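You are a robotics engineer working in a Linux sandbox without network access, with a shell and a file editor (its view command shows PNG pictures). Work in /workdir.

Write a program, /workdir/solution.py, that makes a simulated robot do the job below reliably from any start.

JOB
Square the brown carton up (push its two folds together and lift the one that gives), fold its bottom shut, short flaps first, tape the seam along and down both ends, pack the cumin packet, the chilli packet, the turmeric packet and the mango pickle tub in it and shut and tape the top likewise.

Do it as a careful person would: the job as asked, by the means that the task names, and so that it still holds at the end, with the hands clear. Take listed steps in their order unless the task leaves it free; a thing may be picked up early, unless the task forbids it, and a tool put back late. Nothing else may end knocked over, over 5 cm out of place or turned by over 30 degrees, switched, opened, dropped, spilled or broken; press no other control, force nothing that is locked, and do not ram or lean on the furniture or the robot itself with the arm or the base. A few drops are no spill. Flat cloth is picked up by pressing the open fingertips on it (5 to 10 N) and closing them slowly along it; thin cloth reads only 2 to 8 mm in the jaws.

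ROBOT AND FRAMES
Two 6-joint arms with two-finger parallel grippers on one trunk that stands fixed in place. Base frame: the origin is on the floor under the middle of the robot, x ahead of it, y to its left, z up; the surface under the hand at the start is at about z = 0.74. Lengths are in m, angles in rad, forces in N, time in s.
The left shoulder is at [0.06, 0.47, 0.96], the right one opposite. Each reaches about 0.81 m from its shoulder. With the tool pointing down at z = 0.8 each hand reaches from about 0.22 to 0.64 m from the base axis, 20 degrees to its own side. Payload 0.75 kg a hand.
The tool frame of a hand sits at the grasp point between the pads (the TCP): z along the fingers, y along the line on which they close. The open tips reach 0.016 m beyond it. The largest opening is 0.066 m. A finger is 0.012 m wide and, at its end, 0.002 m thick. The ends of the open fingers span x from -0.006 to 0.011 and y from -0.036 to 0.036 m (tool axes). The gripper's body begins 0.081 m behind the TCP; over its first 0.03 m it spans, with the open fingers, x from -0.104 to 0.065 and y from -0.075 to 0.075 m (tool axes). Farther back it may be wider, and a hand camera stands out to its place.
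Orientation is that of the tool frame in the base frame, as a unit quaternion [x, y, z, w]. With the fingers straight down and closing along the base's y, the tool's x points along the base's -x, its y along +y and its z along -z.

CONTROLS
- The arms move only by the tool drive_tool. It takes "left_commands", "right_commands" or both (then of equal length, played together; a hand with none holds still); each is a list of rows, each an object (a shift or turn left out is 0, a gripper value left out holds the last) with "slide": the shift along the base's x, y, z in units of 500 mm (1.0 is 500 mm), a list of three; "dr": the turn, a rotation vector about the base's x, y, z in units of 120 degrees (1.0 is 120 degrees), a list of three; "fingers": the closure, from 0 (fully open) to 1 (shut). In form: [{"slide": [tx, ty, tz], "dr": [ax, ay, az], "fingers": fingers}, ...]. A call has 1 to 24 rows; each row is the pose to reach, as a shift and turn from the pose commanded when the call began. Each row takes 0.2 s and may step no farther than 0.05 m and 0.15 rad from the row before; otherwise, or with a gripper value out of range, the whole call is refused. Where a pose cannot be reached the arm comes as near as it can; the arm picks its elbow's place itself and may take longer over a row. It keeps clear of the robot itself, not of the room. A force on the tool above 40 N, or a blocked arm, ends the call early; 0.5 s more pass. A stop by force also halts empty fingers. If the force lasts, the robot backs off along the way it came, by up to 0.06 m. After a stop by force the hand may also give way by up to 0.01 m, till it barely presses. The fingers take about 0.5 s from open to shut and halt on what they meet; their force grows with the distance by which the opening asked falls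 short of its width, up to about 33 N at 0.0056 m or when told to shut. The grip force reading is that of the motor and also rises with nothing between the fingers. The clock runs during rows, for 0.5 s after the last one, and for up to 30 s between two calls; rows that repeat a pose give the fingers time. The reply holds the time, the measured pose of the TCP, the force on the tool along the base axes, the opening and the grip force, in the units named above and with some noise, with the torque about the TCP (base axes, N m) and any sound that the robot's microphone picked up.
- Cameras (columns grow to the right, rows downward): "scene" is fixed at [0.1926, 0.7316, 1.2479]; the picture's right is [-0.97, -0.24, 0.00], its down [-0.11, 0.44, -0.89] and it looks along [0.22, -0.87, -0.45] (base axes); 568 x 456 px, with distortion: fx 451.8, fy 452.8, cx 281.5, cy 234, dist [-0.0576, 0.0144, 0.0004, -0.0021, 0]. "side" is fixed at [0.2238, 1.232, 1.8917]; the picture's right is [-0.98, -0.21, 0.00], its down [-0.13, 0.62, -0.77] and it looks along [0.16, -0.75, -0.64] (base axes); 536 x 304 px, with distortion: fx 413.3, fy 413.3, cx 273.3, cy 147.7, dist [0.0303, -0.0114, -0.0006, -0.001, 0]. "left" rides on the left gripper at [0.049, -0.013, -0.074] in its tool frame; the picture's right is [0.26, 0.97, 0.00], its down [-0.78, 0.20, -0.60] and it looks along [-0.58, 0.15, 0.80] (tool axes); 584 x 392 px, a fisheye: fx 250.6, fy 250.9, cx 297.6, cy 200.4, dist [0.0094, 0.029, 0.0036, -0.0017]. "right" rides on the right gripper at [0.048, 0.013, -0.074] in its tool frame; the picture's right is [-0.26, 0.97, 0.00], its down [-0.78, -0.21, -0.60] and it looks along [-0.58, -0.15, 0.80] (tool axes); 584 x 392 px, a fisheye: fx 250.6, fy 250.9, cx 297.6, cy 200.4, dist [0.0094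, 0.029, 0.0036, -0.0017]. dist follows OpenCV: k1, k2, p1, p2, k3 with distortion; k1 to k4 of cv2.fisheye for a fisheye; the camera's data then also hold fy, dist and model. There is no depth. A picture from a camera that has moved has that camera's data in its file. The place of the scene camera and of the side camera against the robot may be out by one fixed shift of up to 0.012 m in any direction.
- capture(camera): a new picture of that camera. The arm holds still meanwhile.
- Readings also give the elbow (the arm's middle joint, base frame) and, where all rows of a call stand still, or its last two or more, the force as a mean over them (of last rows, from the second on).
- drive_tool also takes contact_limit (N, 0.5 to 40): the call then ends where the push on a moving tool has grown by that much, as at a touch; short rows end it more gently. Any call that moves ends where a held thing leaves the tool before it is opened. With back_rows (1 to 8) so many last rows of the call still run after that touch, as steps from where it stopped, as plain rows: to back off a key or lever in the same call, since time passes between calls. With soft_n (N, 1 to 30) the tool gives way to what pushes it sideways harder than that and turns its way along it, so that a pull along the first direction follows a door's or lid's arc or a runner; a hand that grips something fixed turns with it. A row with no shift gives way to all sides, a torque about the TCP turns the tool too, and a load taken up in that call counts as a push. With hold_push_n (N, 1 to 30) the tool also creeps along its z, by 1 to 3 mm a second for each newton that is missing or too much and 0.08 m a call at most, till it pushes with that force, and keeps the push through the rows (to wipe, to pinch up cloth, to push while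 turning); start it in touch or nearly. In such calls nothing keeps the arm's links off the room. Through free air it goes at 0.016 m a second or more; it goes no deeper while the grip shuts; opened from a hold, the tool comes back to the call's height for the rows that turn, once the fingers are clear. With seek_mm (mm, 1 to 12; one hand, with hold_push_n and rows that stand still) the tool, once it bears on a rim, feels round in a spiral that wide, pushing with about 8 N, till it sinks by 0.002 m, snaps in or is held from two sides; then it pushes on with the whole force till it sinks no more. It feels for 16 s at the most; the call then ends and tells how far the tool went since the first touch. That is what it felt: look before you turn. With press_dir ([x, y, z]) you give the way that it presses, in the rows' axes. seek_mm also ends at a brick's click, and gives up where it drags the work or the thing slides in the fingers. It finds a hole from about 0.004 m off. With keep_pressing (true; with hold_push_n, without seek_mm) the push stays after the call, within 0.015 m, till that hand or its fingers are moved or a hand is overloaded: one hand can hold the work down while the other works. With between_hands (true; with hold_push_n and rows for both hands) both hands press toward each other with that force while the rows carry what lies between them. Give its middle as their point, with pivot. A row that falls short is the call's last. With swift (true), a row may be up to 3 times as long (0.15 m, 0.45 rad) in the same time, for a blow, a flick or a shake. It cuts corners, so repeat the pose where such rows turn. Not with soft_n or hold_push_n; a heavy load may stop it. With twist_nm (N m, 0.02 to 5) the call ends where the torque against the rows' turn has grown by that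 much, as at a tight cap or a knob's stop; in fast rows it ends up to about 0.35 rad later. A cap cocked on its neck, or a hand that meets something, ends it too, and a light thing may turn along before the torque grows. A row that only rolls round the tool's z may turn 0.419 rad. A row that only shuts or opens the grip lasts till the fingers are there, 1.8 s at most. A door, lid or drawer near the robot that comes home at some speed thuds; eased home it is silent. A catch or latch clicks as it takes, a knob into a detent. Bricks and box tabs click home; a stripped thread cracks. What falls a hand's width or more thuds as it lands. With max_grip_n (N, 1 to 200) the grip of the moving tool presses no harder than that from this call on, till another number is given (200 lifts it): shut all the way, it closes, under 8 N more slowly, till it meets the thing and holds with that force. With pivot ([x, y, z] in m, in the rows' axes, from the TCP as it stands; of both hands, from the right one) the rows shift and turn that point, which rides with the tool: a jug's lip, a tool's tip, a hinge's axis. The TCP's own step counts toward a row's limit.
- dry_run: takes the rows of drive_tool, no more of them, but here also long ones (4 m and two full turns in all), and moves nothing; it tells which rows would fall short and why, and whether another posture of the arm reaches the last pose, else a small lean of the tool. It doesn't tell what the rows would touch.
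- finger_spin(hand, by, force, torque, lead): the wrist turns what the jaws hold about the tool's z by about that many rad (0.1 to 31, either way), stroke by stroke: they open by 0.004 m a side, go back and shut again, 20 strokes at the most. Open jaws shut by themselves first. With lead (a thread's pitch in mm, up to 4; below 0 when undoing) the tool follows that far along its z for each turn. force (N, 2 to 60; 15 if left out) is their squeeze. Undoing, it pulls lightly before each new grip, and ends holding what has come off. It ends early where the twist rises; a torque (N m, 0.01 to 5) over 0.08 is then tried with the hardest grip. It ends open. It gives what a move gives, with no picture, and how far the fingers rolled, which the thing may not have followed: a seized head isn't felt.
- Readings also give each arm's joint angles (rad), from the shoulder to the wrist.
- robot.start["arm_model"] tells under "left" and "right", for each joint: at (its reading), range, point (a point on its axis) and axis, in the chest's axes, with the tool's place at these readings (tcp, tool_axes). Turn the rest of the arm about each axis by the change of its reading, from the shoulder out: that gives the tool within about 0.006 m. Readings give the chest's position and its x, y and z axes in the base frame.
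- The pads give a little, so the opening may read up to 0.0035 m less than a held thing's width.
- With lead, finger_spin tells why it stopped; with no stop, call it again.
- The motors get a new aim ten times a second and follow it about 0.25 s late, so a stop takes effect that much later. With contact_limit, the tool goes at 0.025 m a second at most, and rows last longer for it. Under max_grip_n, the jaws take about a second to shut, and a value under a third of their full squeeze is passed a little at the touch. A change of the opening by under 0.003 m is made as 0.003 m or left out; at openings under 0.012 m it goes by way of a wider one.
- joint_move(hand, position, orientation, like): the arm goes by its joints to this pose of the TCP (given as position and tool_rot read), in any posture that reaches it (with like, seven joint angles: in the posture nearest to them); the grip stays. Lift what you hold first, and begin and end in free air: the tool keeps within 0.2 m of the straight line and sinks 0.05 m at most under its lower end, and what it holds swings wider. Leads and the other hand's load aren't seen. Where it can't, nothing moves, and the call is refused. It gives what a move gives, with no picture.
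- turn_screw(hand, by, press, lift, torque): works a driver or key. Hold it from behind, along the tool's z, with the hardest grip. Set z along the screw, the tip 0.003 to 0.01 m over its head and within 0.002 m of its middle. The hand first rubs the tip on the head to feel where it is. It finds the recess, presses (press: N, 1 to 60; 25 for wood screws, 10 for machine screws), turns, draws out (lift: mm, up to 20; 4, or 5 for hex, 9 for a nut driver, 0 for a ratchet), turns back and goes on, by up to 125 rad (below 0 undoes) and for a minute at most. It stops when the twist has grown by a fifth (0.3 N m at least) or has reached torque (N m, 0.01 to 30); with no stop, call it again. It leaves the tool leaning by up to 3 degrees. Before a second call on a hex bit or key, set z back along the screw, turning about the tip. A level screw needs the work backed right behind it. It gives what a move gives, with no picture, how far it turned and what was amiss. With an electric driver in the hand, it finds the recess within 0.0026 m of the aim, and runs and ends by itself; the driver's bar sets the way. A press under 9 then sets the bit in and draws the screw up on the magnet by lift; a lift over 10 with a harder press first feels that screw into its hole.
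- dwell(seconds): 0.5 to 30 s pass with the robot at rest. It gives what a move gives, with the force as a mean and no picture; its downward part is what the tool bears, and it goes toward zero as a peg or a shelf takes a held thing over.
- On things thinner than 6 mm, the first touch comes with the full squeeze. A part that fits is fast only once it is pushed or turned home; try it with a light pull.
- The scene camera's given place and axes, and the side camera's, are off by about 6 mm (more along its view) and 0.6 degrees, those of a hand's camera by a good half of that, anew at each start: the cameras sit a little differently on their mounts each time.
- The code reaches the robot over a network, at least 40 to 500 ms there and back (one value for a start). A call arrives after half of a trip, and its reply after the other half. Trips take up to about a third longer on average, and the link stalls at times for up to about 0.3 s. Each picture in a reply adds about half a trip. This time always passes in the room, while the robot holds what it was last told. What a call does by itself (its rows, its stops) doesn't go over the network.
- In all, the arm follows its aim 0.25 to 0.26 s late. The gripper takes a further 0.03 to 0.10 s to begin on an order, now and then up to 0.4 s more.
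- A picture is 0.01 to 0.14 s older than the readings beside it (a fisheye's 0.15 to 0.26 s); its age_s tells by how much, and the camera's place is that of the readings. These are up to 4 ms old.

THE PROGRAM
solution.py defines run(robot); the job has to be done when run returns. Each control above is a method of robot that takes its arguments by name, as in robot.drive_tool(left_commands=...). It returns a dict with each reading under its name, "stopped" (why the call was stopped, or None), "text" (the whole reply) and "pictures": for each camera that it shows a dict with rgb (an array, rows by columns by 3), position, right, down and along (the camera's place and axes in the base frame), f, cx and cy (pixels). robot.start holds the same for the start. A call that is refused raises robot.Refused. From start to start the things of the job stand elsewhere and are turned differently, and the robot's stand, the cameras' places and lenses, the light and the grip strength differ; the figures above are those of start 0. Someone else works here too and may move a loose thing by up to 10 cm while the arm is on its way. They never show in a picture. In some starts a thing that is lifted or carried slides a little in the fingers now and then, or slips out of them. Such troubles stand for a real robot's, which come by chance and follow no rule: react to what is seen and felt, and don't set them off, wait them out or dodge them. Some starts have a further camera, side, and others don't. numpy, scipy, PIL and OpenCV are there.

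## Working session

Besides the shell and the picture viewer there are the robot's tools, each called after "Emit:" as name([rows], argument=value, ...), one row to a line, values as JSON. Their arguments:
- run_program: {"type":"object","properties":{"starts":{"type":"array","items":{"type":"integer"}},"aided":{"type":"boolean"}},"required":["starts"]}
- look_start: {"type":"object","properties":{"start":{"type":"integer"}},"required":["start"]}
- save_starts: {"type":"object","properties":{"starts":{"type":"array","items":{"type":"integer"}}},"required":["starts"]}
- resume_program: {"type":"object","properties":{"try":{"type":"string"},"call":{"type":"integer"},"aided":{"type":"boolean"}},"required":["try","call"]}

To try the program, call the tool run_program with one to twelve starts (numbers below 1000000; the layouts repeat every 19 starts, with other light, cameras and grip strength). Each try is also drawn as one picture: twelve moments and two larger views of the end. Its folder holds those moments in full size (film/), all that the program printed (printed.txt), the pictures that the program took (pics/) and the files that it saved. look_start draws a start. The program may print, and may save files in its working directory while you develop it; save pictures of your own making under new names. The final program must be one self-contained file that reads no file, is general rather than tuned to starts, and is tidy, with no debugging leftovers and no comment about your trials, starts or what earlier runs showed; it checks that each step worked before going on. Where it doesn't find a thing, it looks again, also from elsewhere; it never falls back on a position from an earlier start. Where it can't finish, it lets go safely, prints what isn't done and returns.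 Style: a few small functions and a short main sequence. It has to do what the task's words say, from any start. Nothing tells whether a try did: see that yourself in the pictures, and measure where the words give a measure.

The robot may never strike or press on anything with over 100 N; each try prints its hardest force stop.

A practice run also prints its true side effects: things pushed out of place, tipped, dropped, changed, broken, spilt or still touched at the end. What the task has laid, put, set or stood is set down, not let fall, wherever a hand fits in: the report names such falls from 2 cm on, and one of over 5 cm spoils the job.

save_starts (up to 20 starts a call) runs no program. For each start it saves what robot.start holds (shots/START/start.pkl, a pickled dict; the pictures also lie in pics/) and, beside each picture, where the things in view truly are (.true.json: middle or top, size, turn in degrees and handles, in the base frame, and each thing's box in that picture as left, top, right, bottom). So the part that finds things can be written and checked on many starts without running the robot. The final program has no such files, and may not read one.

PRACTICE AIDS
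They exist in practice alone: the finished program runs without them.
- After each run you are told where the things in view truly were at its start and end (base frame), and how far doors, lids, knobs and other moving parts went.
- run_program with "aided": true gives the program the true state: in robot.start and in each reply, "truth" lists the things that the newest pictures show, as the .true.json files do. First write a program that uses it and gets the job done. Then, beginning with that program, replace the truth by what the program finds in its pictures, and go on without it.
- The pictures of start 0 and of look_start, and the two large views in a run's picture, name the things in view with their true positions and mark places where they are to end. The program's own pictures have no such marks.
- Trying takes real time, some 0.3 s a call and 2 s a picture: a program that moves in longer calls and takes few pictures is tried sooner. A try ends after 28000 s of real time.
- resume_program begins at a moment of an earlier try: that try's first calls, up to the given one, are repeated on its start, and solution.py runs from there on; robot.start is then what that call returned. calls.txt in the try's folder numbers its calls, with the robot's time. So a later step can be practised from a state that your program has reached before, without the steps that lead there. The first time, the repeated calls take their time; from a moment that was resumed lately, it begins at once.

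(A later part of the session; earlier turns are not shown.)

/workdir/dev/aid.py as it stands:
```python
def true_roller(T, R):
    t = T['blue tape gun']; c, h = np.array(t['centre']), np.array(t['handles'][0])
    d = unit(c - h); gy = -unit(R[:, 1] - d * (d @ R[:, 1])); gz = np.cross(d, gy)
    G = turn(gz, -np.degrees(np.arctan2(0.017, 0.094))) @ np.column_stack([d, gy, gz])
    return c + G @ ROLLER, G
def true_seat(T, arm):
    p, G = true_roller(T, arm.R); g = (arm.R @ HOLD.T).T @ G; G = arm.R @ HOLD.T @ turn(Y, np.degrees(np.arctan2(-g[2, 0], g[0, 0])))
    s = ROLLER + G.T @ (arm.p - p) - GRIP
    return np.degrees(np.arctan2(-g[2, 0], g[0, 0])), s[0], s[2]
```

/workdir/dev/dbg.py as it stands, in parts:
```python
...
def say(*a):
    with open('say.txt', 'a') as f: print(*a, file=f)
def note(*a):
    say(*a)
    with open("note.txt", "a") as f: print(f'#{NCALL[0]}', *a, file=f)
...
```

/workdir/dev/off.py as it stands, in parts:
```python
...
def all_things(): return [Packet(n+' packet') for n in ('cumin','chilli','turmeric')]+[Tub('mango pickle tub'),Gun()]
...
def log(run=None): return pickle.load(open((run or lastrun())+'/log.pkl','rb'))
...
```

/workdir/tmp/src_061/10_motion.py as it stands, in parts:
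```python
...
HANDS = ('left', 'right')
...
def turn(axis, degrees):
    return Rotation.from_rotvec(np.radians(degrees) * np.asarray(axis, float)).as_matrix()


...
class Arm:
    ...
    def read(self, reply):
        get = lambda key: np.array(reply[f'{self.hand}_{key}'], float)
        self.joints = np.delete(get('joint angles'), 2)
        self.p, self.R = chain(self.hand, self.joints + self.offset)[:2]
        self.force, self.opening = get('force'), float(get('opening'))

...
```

```bash
cd /workdir; sed -n '/===== 6/,$p' runs/062_start209/note.txt | cut -c1-150; for s in 212 214 216 217 218; do echo "== $s"; sed -n '/===== 4/,/===== 5/p' runs/062_start$s/note.txt | grep -v "carton ok" | sed -E 's/np.float64//g; s/, /,/g' | cut -c1-130 | grep -v "vs expected \[-\?[0-4],-\?[0-4],-\?[0-3]\] err" ; done
```

```text
#393 ===== 6 tape the top 711s
#396 tape ok [0.76, 0.87] [434,-301,-2] vs expected [5,1,0] err [-2,2,0]   
#400 tape ok [0.9, 0.64] [432,-304,-3] vs expected [-2,-3,-1] err [-4,-1,-1]   
#411 SIGHT 0.94 seen [-1,1,-5] true [0,-3,-3] roller err [-4,0,6]
#414 tape_far_end  rip, rip 
#418 SIGHT 0.94 seen [0,2,-3] true [2,-4,-4] roller err [-6,0,4]
#421 hold_edge  snap, rip 
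#423 tape_near_end  rip, rip, rip rip, rip 
#425 tape_near_end  rip, rip 
#426 tape_near_end  snap, rip, snap, rip, snap 
#439 carton ok [0.97, 0.99] [390,16,-21] vs expected [-3,2,1] err [-1,3,0] [90,90,90,90]  
#442 tape ok [0.81, 0.96] [436,-273,-1] vs expected [7,-1,0] err [-2,1,1]   
#446 tape ok [0.9, 0.81] [434,-272,-2] vs expected [-2,1,-1] err [-4,2,0]   
#457 SIGHT 0.99 seen [-1,2,-4] true [0,-2,-1] roller err [-4,0,5]
#460 tape_far_end  rip, rip 
#463 tape_far_end  rip, rip 
#464 SIGHT 1.0 seen [0,2,-2] true [1,-3,-2] roller err [-5,0,2]
#469 tape_near_end  rip, rip, rip rip, rip 
#471 tape_near_end  rip, rip 
#472 tape_near_end  snap, rip, snap 
#485 carton ok [0.97, 0.99] [392,17,-20] vs expected [2,1,1] err [1,2,0] [90,90,90,90]  
#487 seam_is_taped True
#487   contrast [0.7, 0.71, 0.7, 0.67, 0.67, 0.68, 0.73]
#490 ends_are_taped True
#490   contrast [0.67, 0.63, 0.09, 0.1]
#491 ===== END 923s
== 212
#208 ===== 4 pack the goods 401s
#222 cumin ok [0.82,0.97] [613,123,26] vs expected [163,123,26] err [4,-1,0]   
#222 chilli ok [0.8,0.79] [615,37,0] vs expected [165,37,0] err [3,-3,0]   
#222 turmeric ok [0.82,0.75] [616,-37,4] vs expected [166,-37,4] err [4,0,-2]   
#222 mango ok [0.91,0.79] [642,-127,1] vs expected [192,-127,1] err [2,3,-51]   
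#222 plan_grasp ((3.696884259204783),'left',(0.016,0,32,-12,-10))
#226 cumin ok [0.88,1.0] [607,125,26] vs expected [-6,2,0] err [-2,1,0]   
#249 is_packed True
#252 plan_grasp ((17.63113841707035),'left',(0.016,0,39,-12,-20))
#252 plan_grasp ((4.960334646107247),'left',((-0.018500000000000003),0,39,-12,-10))
#252 plan_grasp (inf,'right',((-0.018500000000000003),0,18,-24,-30))
#278 is_packed False
#281 chilli ok [0.9,1.0] [615,39,175] vs expected [4,-3,-5] err [2,0,-1]   
#281 plan_grasp ((19.194654038033704),'left',(0.016,180,39,-12,-20))
#281 plan_grasp ((4.135793168606087),'left',((-0.018500000000000003),180,39,0,-20))
#281 plan_grasp ((93.93057541085548),'right',((-0.018500000000000003),180,53,12,30))
#307 is_packed False
#310 chilli ok [0.84,0.95] [616,36,163] vs expected [3,-5,-13] err [3,-1,1]   
#310 plan_grasp ((22.51754426409054),'left',(0.016,180,39,-12,0))
#310 plan_grasp ((2.652349606204189),'left',((-0.018500000000000003),180,39,0,-10))
#310 plan_grasp (inf,'right',((-0.018500000000000003),0,18,-24,-30))
#336 is_packed False
#336 EXC Failed('could not pack the chilli packet') ['steps','pack','ensure']
== 214
#286 ===== 4 pack the goods 533s
#299 cumin ok [0.88,1.0] [606,148,32] vs expected [156,148,32] err [7,4,1]   
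#299 chilli ok [0.85,0.85] [585,57,7] vs expected [135,57,7] err [5,2,0]   
#299 turmeric ok [0.89,0.97] [591,-27,153] vs expected [141,-27,-27] err [5,2,-2]   
#299 mango ok [0.94,0.74] [609,-147,0] vs expected [159,-147,0] err [6,5,28]   
#299 plan_grasp ((2.6070232781028797),'left',(0.016,0,25,-12,-10))
#326 is_packed True
#329 chilli ok [0.86,0.99] [591,57,8] vs expected [6,0,0] err [11,2,1]   
#329 mango ok [0.82,0.66] [613,-150,0] vs expected [5,-3,0] err [10,2,28]   
#329 plan_grasp ((5.1415623681352445),'left',(0.016,0,39,-12,-10))
#333 chilli ok [0.83,1.0] [582,56,7] vs expected [-9,-1,-1] err [2,1,0]   
#356 is_packed True
#359 plan_grasp ((15.235511151532153),'right',(0.016,180,39,12,30))
#359 plan_grasp ((10.993763178728472),'left',((-0.018500000000000003),180,46,0,-30))
#359 plan_grasp ((12.567668056980029),'right',((-0.018500000000000003),180,32,12,30))
#374 is_packed False
#377 turmeric ok [0.81,0.73] [607,-28,-8] vs expected [13,-1,17] err [6,2,0]   
#377 mango ok [0.89,0.78] [609,-148,-2] vs expected [-6,2,-1] err [6,4,26]   
#377 plan_grasp ((21.417162145879963),'right',(0.016,0,39,12,20))
#377 plan_grasp ((20.671245514840997),'left',((-0.018500000000000003),0,46,-12,-30))
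#377 plan_grasp ((6.77294633543681),'right',((-0.018500000000000003),0,39,12,20))
#403 is_packed False
#406 turmeric ok [0.89,0.88] [616,-24,2] vs expected [7,3,9] err [7,1,-2]   
#406 plan_grasp ((40.96995401866831),'right',(0.016,0,39,24,10))
#406 plan_grasp ((30.02688022781401),'left',((-0.018500000000000003),0,46,-12,-30))
#406 plan_grasp ((7.554651561971252),'right',((-0.018500000000000003),0,39,12,20))
#432 is_packed False
#432 EXC Failed('could not pack the turmeric packet') ['steps','pack','ensure']
== 216
#201 ===== 4 pack the goods 414s
#214 cumin ok [0.93,0.95] [667,276,84] vs expected [217,276,84] err [7,4,0]   
#214 chilli ok [0.95,0.98] [578,192,155] vs expected [128,192,-25] err [7,3,0]   
#214 turmeric ok [0.79,0.78] [646,64,13] vs expected [196,64,13] err [10,-1,-4]   
#214 mango ok [0.91,0.8] [641,-115,-1] vs expected [191,-115,-1] err [8,-4,-53]   
#214 plan_grasp ((4.558662589623646),'left',(0.016,180,25,12,20))
#241 is_packed False
#244 cumin ok [0.96,1.0] [676,266,100] vs expected [10,-8,16] err [7,2,0]   
#244 turmeric ok [0.87,0.86] [643,65,17] vs expected [-3,1,4] err [7,0,0]   
#244 mango ok [0.84,0.62] [633,-111,0] vs expected [-8,3,1] err [0,0,-52]   
#244 plan_grasp ((3.6413509235787345),'left',(0.016,180,32,12,10))
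#271 is_packed True
#284 plan_grasp ((0.019603189825489656),'left',(0.016,180,25,0,0))
#311 is_packed True
#314 mango ok [0.89,0.66] [639,-108,-2] vs expected [5,2,-3] err [6,3,-54]   
#314 plan_grasp ((25.689434146957424),'left',(0.016,0,39,-12,-30))
#314 plan_grasp ((9.707289203465777),'left',((-0.018500000000000003),0,46,-12,-20))
#314 plan_grasp (inf,'right',((-0.018500000000000003),0,18,-24,-30))
#314 EXC Failed('the turmeric packet is out of reach') ['steps','pack','ensure','<lambda>','pack','draw_near']
== 217
#202 ===== 4 pack the goods 393s
#215 cumin ok [0.92,1.0] [591,68,3] vs expected [141,68,3] err [6,-2,0]   
#215 chilli ok [0.83,0.85] [590,-15,1] vs expected [140,-15,1] err [5,-2,0]   
#215 turmeric ok [0.81,0.83] [592,-98,-2] vs expected [142,-98,-2] err [7,-1,1]   
#215 mango ok [0.88,0.65] [660,-182,0] vs expected [210,-182,0] err [6,2,-30]   
#215 plan_grasp ((3.64101591813705),'left',(0.016,0,39,0,-20))
#242 is_packed True
#255 mango ok [0.91,0.75] [660,-187,2] vs expected [0,-5,2] err [6,-3,-28]   
#255 plan_grasp ((20.02106833812572),'right',(0.016,0,39,0,30))
#255 plan_grasp ((11.797584500670697),'left',((-0.018500000000000003),0,39,-12,-20))
#255 plan_grasp ((9.760723517218203),'right',((-0.018500000000000003),0,39,0,20))
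#271 is_packed False
#274 chilli ok [0.82,0.89] [622,-30,17] vs expected [31,-16,16] err [6,-3,1]   
#274 plan_grasp ((80.73563443676314),'right',(0.016,0,39,24,-10))
#274 plan_grasp (inf,'left',((-0.018500000000000003),0,18,-24,-30))
#274 plan_grasp ((16.599649145953254),'right',((-0.018500000000000003),0,39,-12,30))
#291 chilli ok [0.87,0.98] [522,-19,34] vs expected [7,1,-11] err [5,-4,0]   
#291 plan_grasp ((1.03741559896519),'right',(0.016,0,32,0,10))
#318 is_packed True
#321 mango ok [0.91,0.77] [659,-182,1] vs expected [-2,5,0] err [5,2,-29]   
#321 plan_grasp ((1.9248337759312382),'right',(0.016,0,32,0,10))
#342 is_packed True
#355 plan_grasp ((5.107888383240928),'right',(0.004,20,25,0,0))
#377 is_packed True
#377 ===== 5 fold the top shut 680s
== 218
#210 ===== 4 pack the goods 396s
#223 cumin ok [0.94,1.0] [654,132,165] vs expected [204,132,-15] err [2,5,0]   
#223 chilli ok [0.95,0.97] [536,54,80] vs expected [86,54,80] err [2,3,0]   
#223 turmeric ok [0.75,0.65] [637,-61,165] vs expected [187,-61,-15] err [5,3,1]   
#223 mango ok [0.87,0.63] [659,-143,-1] vs expected [209,-143,-1] err [5,10,8]   
#223 plan_grasp ((4.382697757578351),'left',(0.016,180,39,0,-10))
#250 is_packed True
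#253 plan_grasp ((2.478448211566494),'left',(0.016,180,25,12,10))
#280 is_packed True
#293 mango ok [0.92,0.65] [656,-146,0] vs expected [-6,2,1] err [2,7,9]   
#293 plan_grasp ((28.632140717382086),'right',(0.016,180,39,24,10))
#293 plan_grasp (inf,'left',((-0.018500000000000003),0,18,-24,-30))
#293 plan_grasp ((9.537738271775195),'right',((-0.018500000000000003),180,39,12,30))
#308 is_packed False
#311 turmeric ok [0.89,0.81] [652,-30,1] vs expected [16,31,18] err [6,4,-1]   
#311 plan_grasp (inf,'left',(0.016,0,18,-24,-30))
#311 plan_grasp (inf,'left',((-0.018500000000000003),0,18,-24,-30))
#311 plan_grasp ((16.65932343145298),'right',((-0.018500000000000003),0,46,0,30))
#311 EXC Failed('the turmeric packet is out of reach') ['steps','pack','ensure','<lambda>','pack','draw_near']
```

```bash
cd /workdir; f() { awk -v a=$2 -v b=$3 '/^#/{n=substr($1,2)+0; if(n>=a&&n<=b) print}' runs/062_start$1/say.txt | sed -E 's/ C\[.*//' | cut -c1-150; }; f 212 253 275; echo; f 214 360 372; echo; f 214 378 398; echo; f 217 256 266; echo; f 218 294 304;  echo; f 216 215 236
```

```text
#253 474s park R[300,-300,1040] e[0,0,-2] 0d F[8,4,2] o66
#254 476s pick L[559,57,981] e[0,1,1] 0d F[3,-1,4] o66
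#255 478s pick L[559,57,811] e[0,-2,2] 0d F[2,-2,4] o66
#257 479s pick L[562,56,804] e[-1,-1,-1] 1d F[-10,10,4] o66
#258 481s pick L[586,46,773] e[1,1,2] 0d F[-12,12,5] o66
#259 482s pick L[586,46,773] e[2,1,0] 1d F[-9,8,5] o51
#260 483s pick L[586,46,803] e[0,3,-9] 0d F[12,-14,-8] o51
#261 485s pick L[568,54,916] e[0,-2,2] 0d F[0,-1,-6] o51
#262 487s set_down L[496,39,896] e[-1,1,0] 0d F[11,-11,-4] o51
#263 488s set_down L[496,39,811] e[28,-1,61] 8d F[-6,12,31] o51
#264 491s draw_back L[503,58,1020] e[1,-1,2] 0d F[0,0,-7] o51
#265 493s carry L[583,48,1013] e[1,0,2] 0d F[-15,17,-6] o51
#266 495s set_down L[586,46,893] e[-2,0,1] 0d F[2,-1,4] o51
#267 496s set_down L[586,46,808] e[1,-1,-3] 0d F[-4,2,3] o51
#268 498s set_down L[586,46,773] e[0,-2,5] 1d F[-7,6,4] o51
#269 499s set_down L[586,46,773] e[1,-1,4] 1d F[-11,11,5] o66
#270 501s set_down L[568,54,996] e[-3,-3,3] 1d F[-1,0,-5] o66
#271 502s withdraw L[565,51,999] e[0,2,5] 0d F[-4,4,-4] o66 R[297,-301,1037] e[-1,0,-1] 0d F[7,5,3] o66
#272 503s draw_back L[542,64,1034] e[3,3,-1] 1d F[13,-13,2] o66
#273 504s draw_back R[297,-301,1076] e[-1,1,1] 0d F[0,0,-6] o66
#274 507s survey L[234,136,1088] e[-5,0,7] 1d F[4,-8,3] o66 R[234,-121,1088] e[0,0,2] 0d F[-4,-8,-6] o66

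#360 649s park L[300,300,1040] e[2,-2,1] 1d F[7,-4,4] o66
#361 652s pick R[544,-33,986] e[-1,5,0] 1d F[-12,-15,-3] o66
#362 653s pick R[544,-33,816] e[-3,-1,-3] 0d F[2,1,4] o66
#364 654s pick R[551,-31,807] e[3,-2,3] 0d F[-11,-12,3] o66
#365 656s pick R[572,-22,774] e[0,7,10] 2d F[-13,-12,7] o66
#366 657s pick R[572,-22,774] e[2,7,12] 1d F[-7,-5,11] o57
#367 658s withdraw L[302,299,1041] e[0,0,-1] 1d F[-7,4,-3] o66 R[574,-15,786] e[0,-6,-10] 1d F[-14,-14,5] o66
#368 659s draw_back L[303,299,1079] e[-1,0,-3] 1d F[-6,5,-6] o66
#369 662s draw_back R[538,-45,1020] e[0,-7,-13] 2d F[1,0,-5] o66
#370 665s survey L[238,129,1088] e[2,-3,0] 1d F[-3,8,-6] o66 R[238,-129,1088] e[-2,0,14] 1d F[4,7,4] o66

#378 674s park L[300,300,1040] e[-2,-1,1] 0d F[6,-5,3] o66
#379 677s pick R[552,-45,981] e[1,2,4] 2d F[-3,-4,1] o66
#380 679s pick R[552,-45,811] e[-3,0,-2] 1d F[1,1,3] o66
#382 680s pick R[560,-41,804] e[2,-2,0] 0d F[-10,-11,4] o66
#383 682s pick R[583,-29,773] e[-1,2,1] 1d F[-12,-11,3] o66
#384 683s pick R[583,-29,773] e[2,2,3] 0d F[-10,-8,6] o52
#385 685s pick R[583,-29,803] e[0,0,-8] 1d F[12,14,-7] o50
#386 686s pick R[566,-38,916] e[0,0,0] 0d F[10,9,-4] o50
#387 688s set_down R[496,-19,896] e[1,-2,-1] 1d F[11,12,-2] o50
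#388 689s set_down R[496,-19,811] e[27,-1,63] 8d F[-6,-13,31] o50
#389 692s draw_back R[503,-41,1020] e[0,1,2] 1d F[-1,1,-6] o50
#390 694s carry R[575,-36,1013] e[-1,2,6] 1d F[-15,-14,-6] o50
#391 695s set_down R[583,-29,893] e[0,0,0] 0d F[2,2,4] o50
#392 697s set_down R[583,-29,808] e[0,-1,0] 0d F[1,0,3] o50
#393 698s set_down R[583,-29,773] e[2,1,4] 1d F[-11,-10,6] o50
#394 700s set_down R[583,-29,773] e[2,1,4] 0d F[-4,-4,1] o66
#395 702s set_down R[566,-38,996] e[0,0,0] 0d F[0,0,-5] o66
#396 703s withdraw L[296,302,1040] e[-1,1,0] 0d F[7,-6,3] o66 R[566,-38,996] e[0,-1,4] 0d F[-1,-3,-3] o66
#397 704s draw_back L[295,303,1080] e[-1,1,0] 0d F[-2,-1,-5] o66
#398 706s draw_back R[543,-50,1031] e[2,-1,-2] 0d F[14,13,2] o66

#256 483s park R[300,-300,1040] e[1,2,-1] 0d F[8,4,3] o66
#257 485s pick L[538,7,981] e[-3,0,0] 0d F[2,-1,2] o66
#258 487s pick L[538,7,811] e[3,-4,1] 0d F[1,-1,4] o66
#260 488s pick L[544,5,804] e[3,2,1] 0d F[-11,11,2] o66
#261 489s pick L[566,-9,773] e[3,-5,15] 2d F[-12,11,9] o66
#262 490s pick L[566,-9,773] e[3,-8,15] 2d F[-10,8,12] o52
#263 493s pick L[566,-9,803] e[-7,7,-21] 3d F[10,-11,-7] o0
#264 494s withdraw L[558,-2,783] e[-4,4,-11] 1d F[12,-12,-2] o66 R[299,-299,1038] e[0,0,0] 0d F[7,5,3] o66
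#265 497s draw_back L[533,17,1020] e[-6,4,-19] 2d F[1,0,-5] o66
#266 499s draw_back R[299,-299,1077] e[-2,-1,2] 0d F[0,-1,-6] o66

#294 531s park L[300,300,1040] e[-1,0,0] 1d F[6,-4,3] o66
#295 533s pick R[580,-75,981] e[-3,4,0] 1d F[-10,-9,-2] o66
#296 535s pick R[580,-75,811] e[-3,1,-2] 0d F[-1,-2,3] o66
#298 536s pick R[588,-73,804] e[6,-5,1] 1d F[-11,-9,4] o66
#299 538s pick R[611,-61,773] e[5,3,13] 2d F[-14,-10,8] o66
#300 539s pick R[611,-61,773] e[7,7,17] 2d F[-3,-3,12] o34
#301 541s withdraw L[297,301,1040] e[-1,0,1] 0d F[7,-4,2] o66 R[618,-54,790] e[4,-5,-2] 1d F[-12,-12,6] o66
#302 542s draw_back L[296,301,1081] e[-1,-1,2] 1d F[-2,3,-4] o66
#303 545s draw_back R[598,-69,1020] e[-7,-2,-22] 2d F[-2,-1,-6] o66
#304 548s survey L[215,126,1088] e[1,-2,0] 0d F[-2,7,-4] o66 R[215,-132,1088] e[-1,6,11] 1d F[3,8,4] o66

#215 441s park R[300,-300,1040] e[0,3,2] 0d F[6,6,4] o66
#216 443s pick L[647,282,989] e[0,2,1] 0d F[-21,3,-5] o66
#217 445s pick L[647,282,819] e[3,1,3] 0d F[4,-1,4] o66
#219 446s pick L[648,277,810] e[-2,-4,0] 1d F[-15,4,3] o66
#220 448s pick L[659,262,775] e[7,6,10] 2d F[-13,5,8] o66
#221 450s pick L[659,262,775] e[9,2,12] 2d F[-6,3,14] o56
#222 452s pick L[659,262,805] e[-8,-8,-11] 2d F[12,-3,-5] o22
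#223 453s pick L[651,273,921] e[1,2,-3] 0d F[-1,1,-6] o0
#224 454s place L[638,276,1020] e[-2,3,1] 0d F[-1,1,-6] o0
#225 459s place L[318,13,1018] e[0,-4,0] 1d F[-5,13,-3] o0
#226 460s place L[318,13,978] e[0,0,-2] 0d F[3,-7,4] o0
#227 464s place L[344,23,797] e[3,1,3] 1d F[0,0,3] o0
#228 466s place L[354,24,786] e[3,1,7] 1d F[-5,12,4] o0
#229 467s place L[354,24,786] e[3,0,7] 1d F[-4,7,5] o63
#230 468s push_aside L[344,23,821] e[1,1,1] 0d F[6,-12,-5] o63
#231 470s push_aside L[337,-18,821] e[1,0,4] 1d F[-6,14,3] o0
#232 471s push_aside L[337,-18,790] e[-1,-2,5] 1d F[1,-3,3] o0
#233 472s push_aside L[337,-6,790] e[2,-1,4] 1d F[6,-15,-3] o0
#234 475s push_aside L[336,18,790] e[1,1,3] 1d F[6,-14,-4] o66
#235 476s push_aside L[337,3,806] e[0,1,3] 1d F[-5,13,1] o46
#236 478s place L[319,3,998] e[2,1,2] 1d F[0,2,-6] o46
```

```bash
cd /workdir; cat > dev/inbox.py <<'E'
# inbox.py RUN... : true places of the goods in the carton (along, across, z, yaw) after each packing call
exec(open('/workdir/dev/off.py').read())
for run in sorted(sum([glob.glob(f'/workdir/runs/{a}*') for a in sys.argv[1:] if a[0] == '0'], [])):
    names={int(l.split()[0][1:]): l.split()[2] for l in open(run + '/say.txt') if l[0] == '#'}
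    ends=[int(l.split()[0][1:]) for l in open(run+'/note.txt') if 'is_packed True' in l]
    print(run[-8:])
    for e in log(run):
        if not (e['n'] in ends or '-v' in sys.argv and names.get(e['n']) in ('place','push_aside')): continue
        T=e['TRUTH']; f,b=T['brown carton'],T['back wall']; c=(np.array(f['centre'])+b['centre'])/2
        yaw=(f['yaw']-0)%180; R=turn(Z,yaw); s=f"  #{e['n']} {names.get(e['n'],'')[:5]} box{np.int32(c[:2]*1000).tolist()}"
        if 'state' in e:
            for h in HANDS:
                if h+'_commands' in e['kw']:
                    a=e['state'][h]; l=R.T@(a['p']+a['R']@[0.0025,0,0.016]-c)*1000; s+=f" tip({l[0]:.0f},{-l[1]:.0f},{l[2]+792-740:.0f})o{a['opening']*1000:.0f}"
        for th in all_things()[:4]:
            t=T.get(th.name)
            if t and np.linalg.norm((t['centre']-c)[:2])<0.11 and t['n']>=e['n']-1:
                l=R.T@(t['centre']-c)*1000; s+=f" {th.name[:3]}({l[0]:.0f},{-l[1]:.0f},{t['centre'][2]*1000-740:.0f},{(t['yaw']-yaw+90)%180-90:.0f})"
        print(s)
E
python3 dev/inbox.py 062 | awk '/start/{if(l)print l; l=""; printf "%s", $0; next}{l=$0}END{print l}'; python3 dev/inbox.py -v 062_start226 | sed -n 2,34p
```

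```text
start209  #347  box[320, 4] cum(60,29,25,-2) chi(-79,31,25,1) tur(-3,32,22,0) man(-3,-46,37,50)
start211  #331  box[330, -7] cum(81,28,25,1) chi(-47,31,25,-3) tur(32,30,31,1) man(2,-45,37,35)
start212  #249  box[322, 5] cum(76,29,25,-8)
start214  #356  box[325, -3] cum(71,29,25,-12) chi(-59,28,25,12)
start216  #311  box[312, -19] cum(77,30,25,-5) chi(-54,31,25,2)
start217  #377  box[303, 3] cum(47,25,25,2) chi(-80,29,25,2) tur(-14,30,29,2) man(1,-49,37,-81)
start218  #280  box[332, -6] cum(73,29,25,-11) chi(-65,31,25,5)
start219  #353  box[301, 5] cum(70,31,25,-4) chi(-69,30,25,5) tur(-1,31,22,-5) man(1,-48,37,66)
start222  #351  box[312, 0] cum(68,30,25,-7) chi(-65,30,25,6) tur(-0,29,23,10) man(-1,-44,37,-53)
start226  #367  box[321, -8] cum(66,30,25,-8) chi(-24,31,24,1) tur(16,30,51,-8) man(-3,-40,37,34)
  #227 place box[315, 4] tip(111,278,269)o49
  #228 place box[315, 4] tip(8,15,259)o49 cum(10,6,260,-3)
  #229 place box[315, 4] tip(10,17,223)o49 cum(10,6,224,-2)
  #230 place box[316, 4] tip(23,42,44)o49 cum(22,30,45,-2)
  #231 place box[322, 4] tip(21,42,35)o49 cum(21,31,37,0)
  #232 place box[322, 4] tip(21,44,35)o62 cum(17,30,24,0)
  #233 push_ box[322, 4] tip(23,35,66)o62 cum(18,30,24,1)
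  #234 push_ box[322, 4] tip(-20,29,68)o0 cum(18,30,24,1)
  #235 push_ box[322, 4] tip(-19,30,36)o0 cum(18,30,24,1)
  #236 push_ box[322, 5] tip(-10,28,36)o0 cum(19,30,24,1)
  #237 push_ box[325, 28] tip(-8,23,36)o66 cum(53,29,25,-9)
  #238 push_ box[325, 28] tip(-22,27,54)o47 cum(53,29,25,-9)
  #239 place box[325, 28] tip(-23,8,244)o47 cum(53,29,25,-9)
  #244  box[325, 28] cum(53,29,25,-9)
  #284 place box[308, 2] tip(118,209,262)o47 cum(53,30,25,-10)
  #285 place box[308, 2] tip(-15,17,264)o47 cum(53,30,25,-10) chi(-15,4,261,0)
  #286 place box[308, 2] tip(-12,17,214)o47 cum(53,30,25,-10) chi(-12,3,212,1)
  #287 place box[309, 1] tip(-20,47,51)o47 cum(54,29,25,-10) chi(-20,32,48,1)
  #288 place box[315, 0] tip(-19,47,40)o47 cum(54,28,25,-9) chi(-20,33,37,-1)
  #289 place box[315, 0] tip(-21,48,40)o63 cum(54,29,25,-9) chi(-18,33,24,-1)
  #290 push_ box[315, 0] tip(-16,39,71)o63 cum(54,29,25,-9) chi(-18,33,24,-1)
  #291 push_ box[315, 0] tip(23,32,73)o0 cum(54,29,25,-9) chi(-18,33,24,-1)
  #292 push_ box[315, 0] tip(23,32,44)o0 cum(54,29,25,-9) chi(-18,33,24,-1)
  #293 push_ box[315, 0] tip(10,33,44)o0 cum(54,29,25,-9) chi(-18,33,24,-1)
  #294 push_ box[316, -7] tip(-6,33,46)o66 cum(60,30,25,-9) chi(-27,33,25,0)
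  #295 push_ box[316, -7] tip(8,30,57)o46 cum(60,30,25,-9) chi(-23,32,24,1)
  #296 place box[316, -7] tip(9,13,250)o46 cum(60,30,25,-9) chi(-23,32,24,1)
  #301  box[316, -7] cum(60,30,25,-9) chi(-23,32,24,1)
  #314 place box[316, -7] tip(-64,262,266)o49 cum(60,30,25,-9) chi(-23,32,24,1)
  #315 place box[316, -7] tip(-0,14,263)o49 cum(60,30,25,-9) chi(-23,32,24,1) tur(5,-6,264,-2)
  #316 place box[316, -7] tip(-1,15,225)o49 cum(60,30,25,-9) chi(-23,32,24,1) tur(4,-3,226,-3)
  #317 place box[319, -6] tip(-1,48,57)o49 cum(60,30,25,-10) chi(-22,31,24,1) tur(2,32,57,-4)
  #318 place box[323, -1] tip(0,51,47)o48 cum(60,30,25,-9) chi(-22,32,24,1) tur(4,32,57,-2)
```

```bash
cd /workdir; python3 dev/tp.py 062 | python3 -c "
import sys,re
for l in sys.stdin:
    if l.startswith('06'): name=l.strip()[-3:]; continue
    m=re.findall(r'#(\d+)\((-?\d+),(-?\d+)\)m\((-?\d+),(-?\d+),(-?\d+)\)t\((-?\d+),(-?\d+),(-?\d+)\)\S*?o\d+(\S*)',l)
    print(name, 'true', ' '.join(f'{x[8]:>3}' for x in m), ' meas', ' '.join(f'{x[5]:>3}' for x in m))
"
```

```text
209 true   0  -9  -8  -7 -12 -13 -10  -1  -1  13  17  meas  -1  10   9   7  12  12  10   4   5  10   3
209 true  -1  -6  -7 -12 -18 -21 -17  -3  -4 -10  -4  meas   2   8   9  10  16  16  12   4   5  12   5
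209 true  -1  -8  -7  -7 -11 -14  -8   1   1  -2   3  meas   0   8   9   3   7  10   5  -5  -2   7  -3
211 true  -3   2  -1  -2 -11 -12 -11  -6  -6  -7  -5  meas  -1  -5  -1  -2   5   5   5  -1   1   7   2
211 true -10  -7  -7 -13 -19 -16 -12  -0  -5 -13  -3  meas  -1  -2  -3  -3   6   3   0  -9  -4   2  -7
212 true  -2  -4  -2  -2  -5  -7  -4   3   1   2   5  meas   1   2  -0  -3   3   2  -1  -6  -5   2  -4
214 true  -2 -15 -14 -12 -17 -21 -18   0  -0  -3   0  meas   0  12  13   9  11  15  13  -1  -1   7  -0
214 true  -5 -18 -20 -23 -22 -28  -7 -10 -10 -14 -13  -8  -7  -9 -14  -8  meas  -1  13  13  11  11  17  -4   0  -4   3   1  -3  -4  -2   5  -2
216 true -10  -1  -4  -1  -6  -8  -4  -2  -0  -5   0  meas   1  -9  -6 -10  -5  -4  -7 -12 -13  -3 -10
217 true  -2  -1  -7  -4 -10 -10  -6   6   5  -1   5  meas   0  -1   5  -1   6   5   3  -7  -5   2  -5
217 true  -2  -8  -8  -8 -10 -10  -6   7   3  -3   6  meas   1   7   6   4   8   9   3  -3   1  10   0
218 true -25  -1  -5  -7 -15 -18  -1   2 -10 -12  -8   1  -0 -11  -2  meas   4 -18 -14 -16 -16 -14 -29 -32 -26 -26 -28 -34 -34 -24 -34
219 true  -3  -3  -2  -4 -10  -7  -4  -2  -4 -11  -6  meas  -2  -4  -4  -7  -2  -3  -5  -7  -7   1  -5
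219 true  -5  -4  -5 -10 -10 -12  -7   3  -1  -1   1  meas  -3  -5  -4  -5   1   1  -3  -7  -3   3  -3
222 true  -2  -7  -9  -7 -11 -15  -9   2   1  -6  -0  meas   1   5   7   4   9  10   7  -5  -4   3  -2
222 true  -9 -11 -10 -13 -18 -20 -14   7   4  -4   8  meas  -1   1  -1  -4   2   1  -3 -17 -15  -6 -16
226 true  -8   1  -3  -2  -9 -10 -10  -2  -4 -11  -4  meas  -0  -9  -6  -8  -3  -3  -4 -11  -7  -1 -10
226 true -16  -6  -8  -9 -14 -11  -4   6   3  -1   5  meas   1  -9  -5  -8  -4  -3  -7 -12  -9  -2 -10
```

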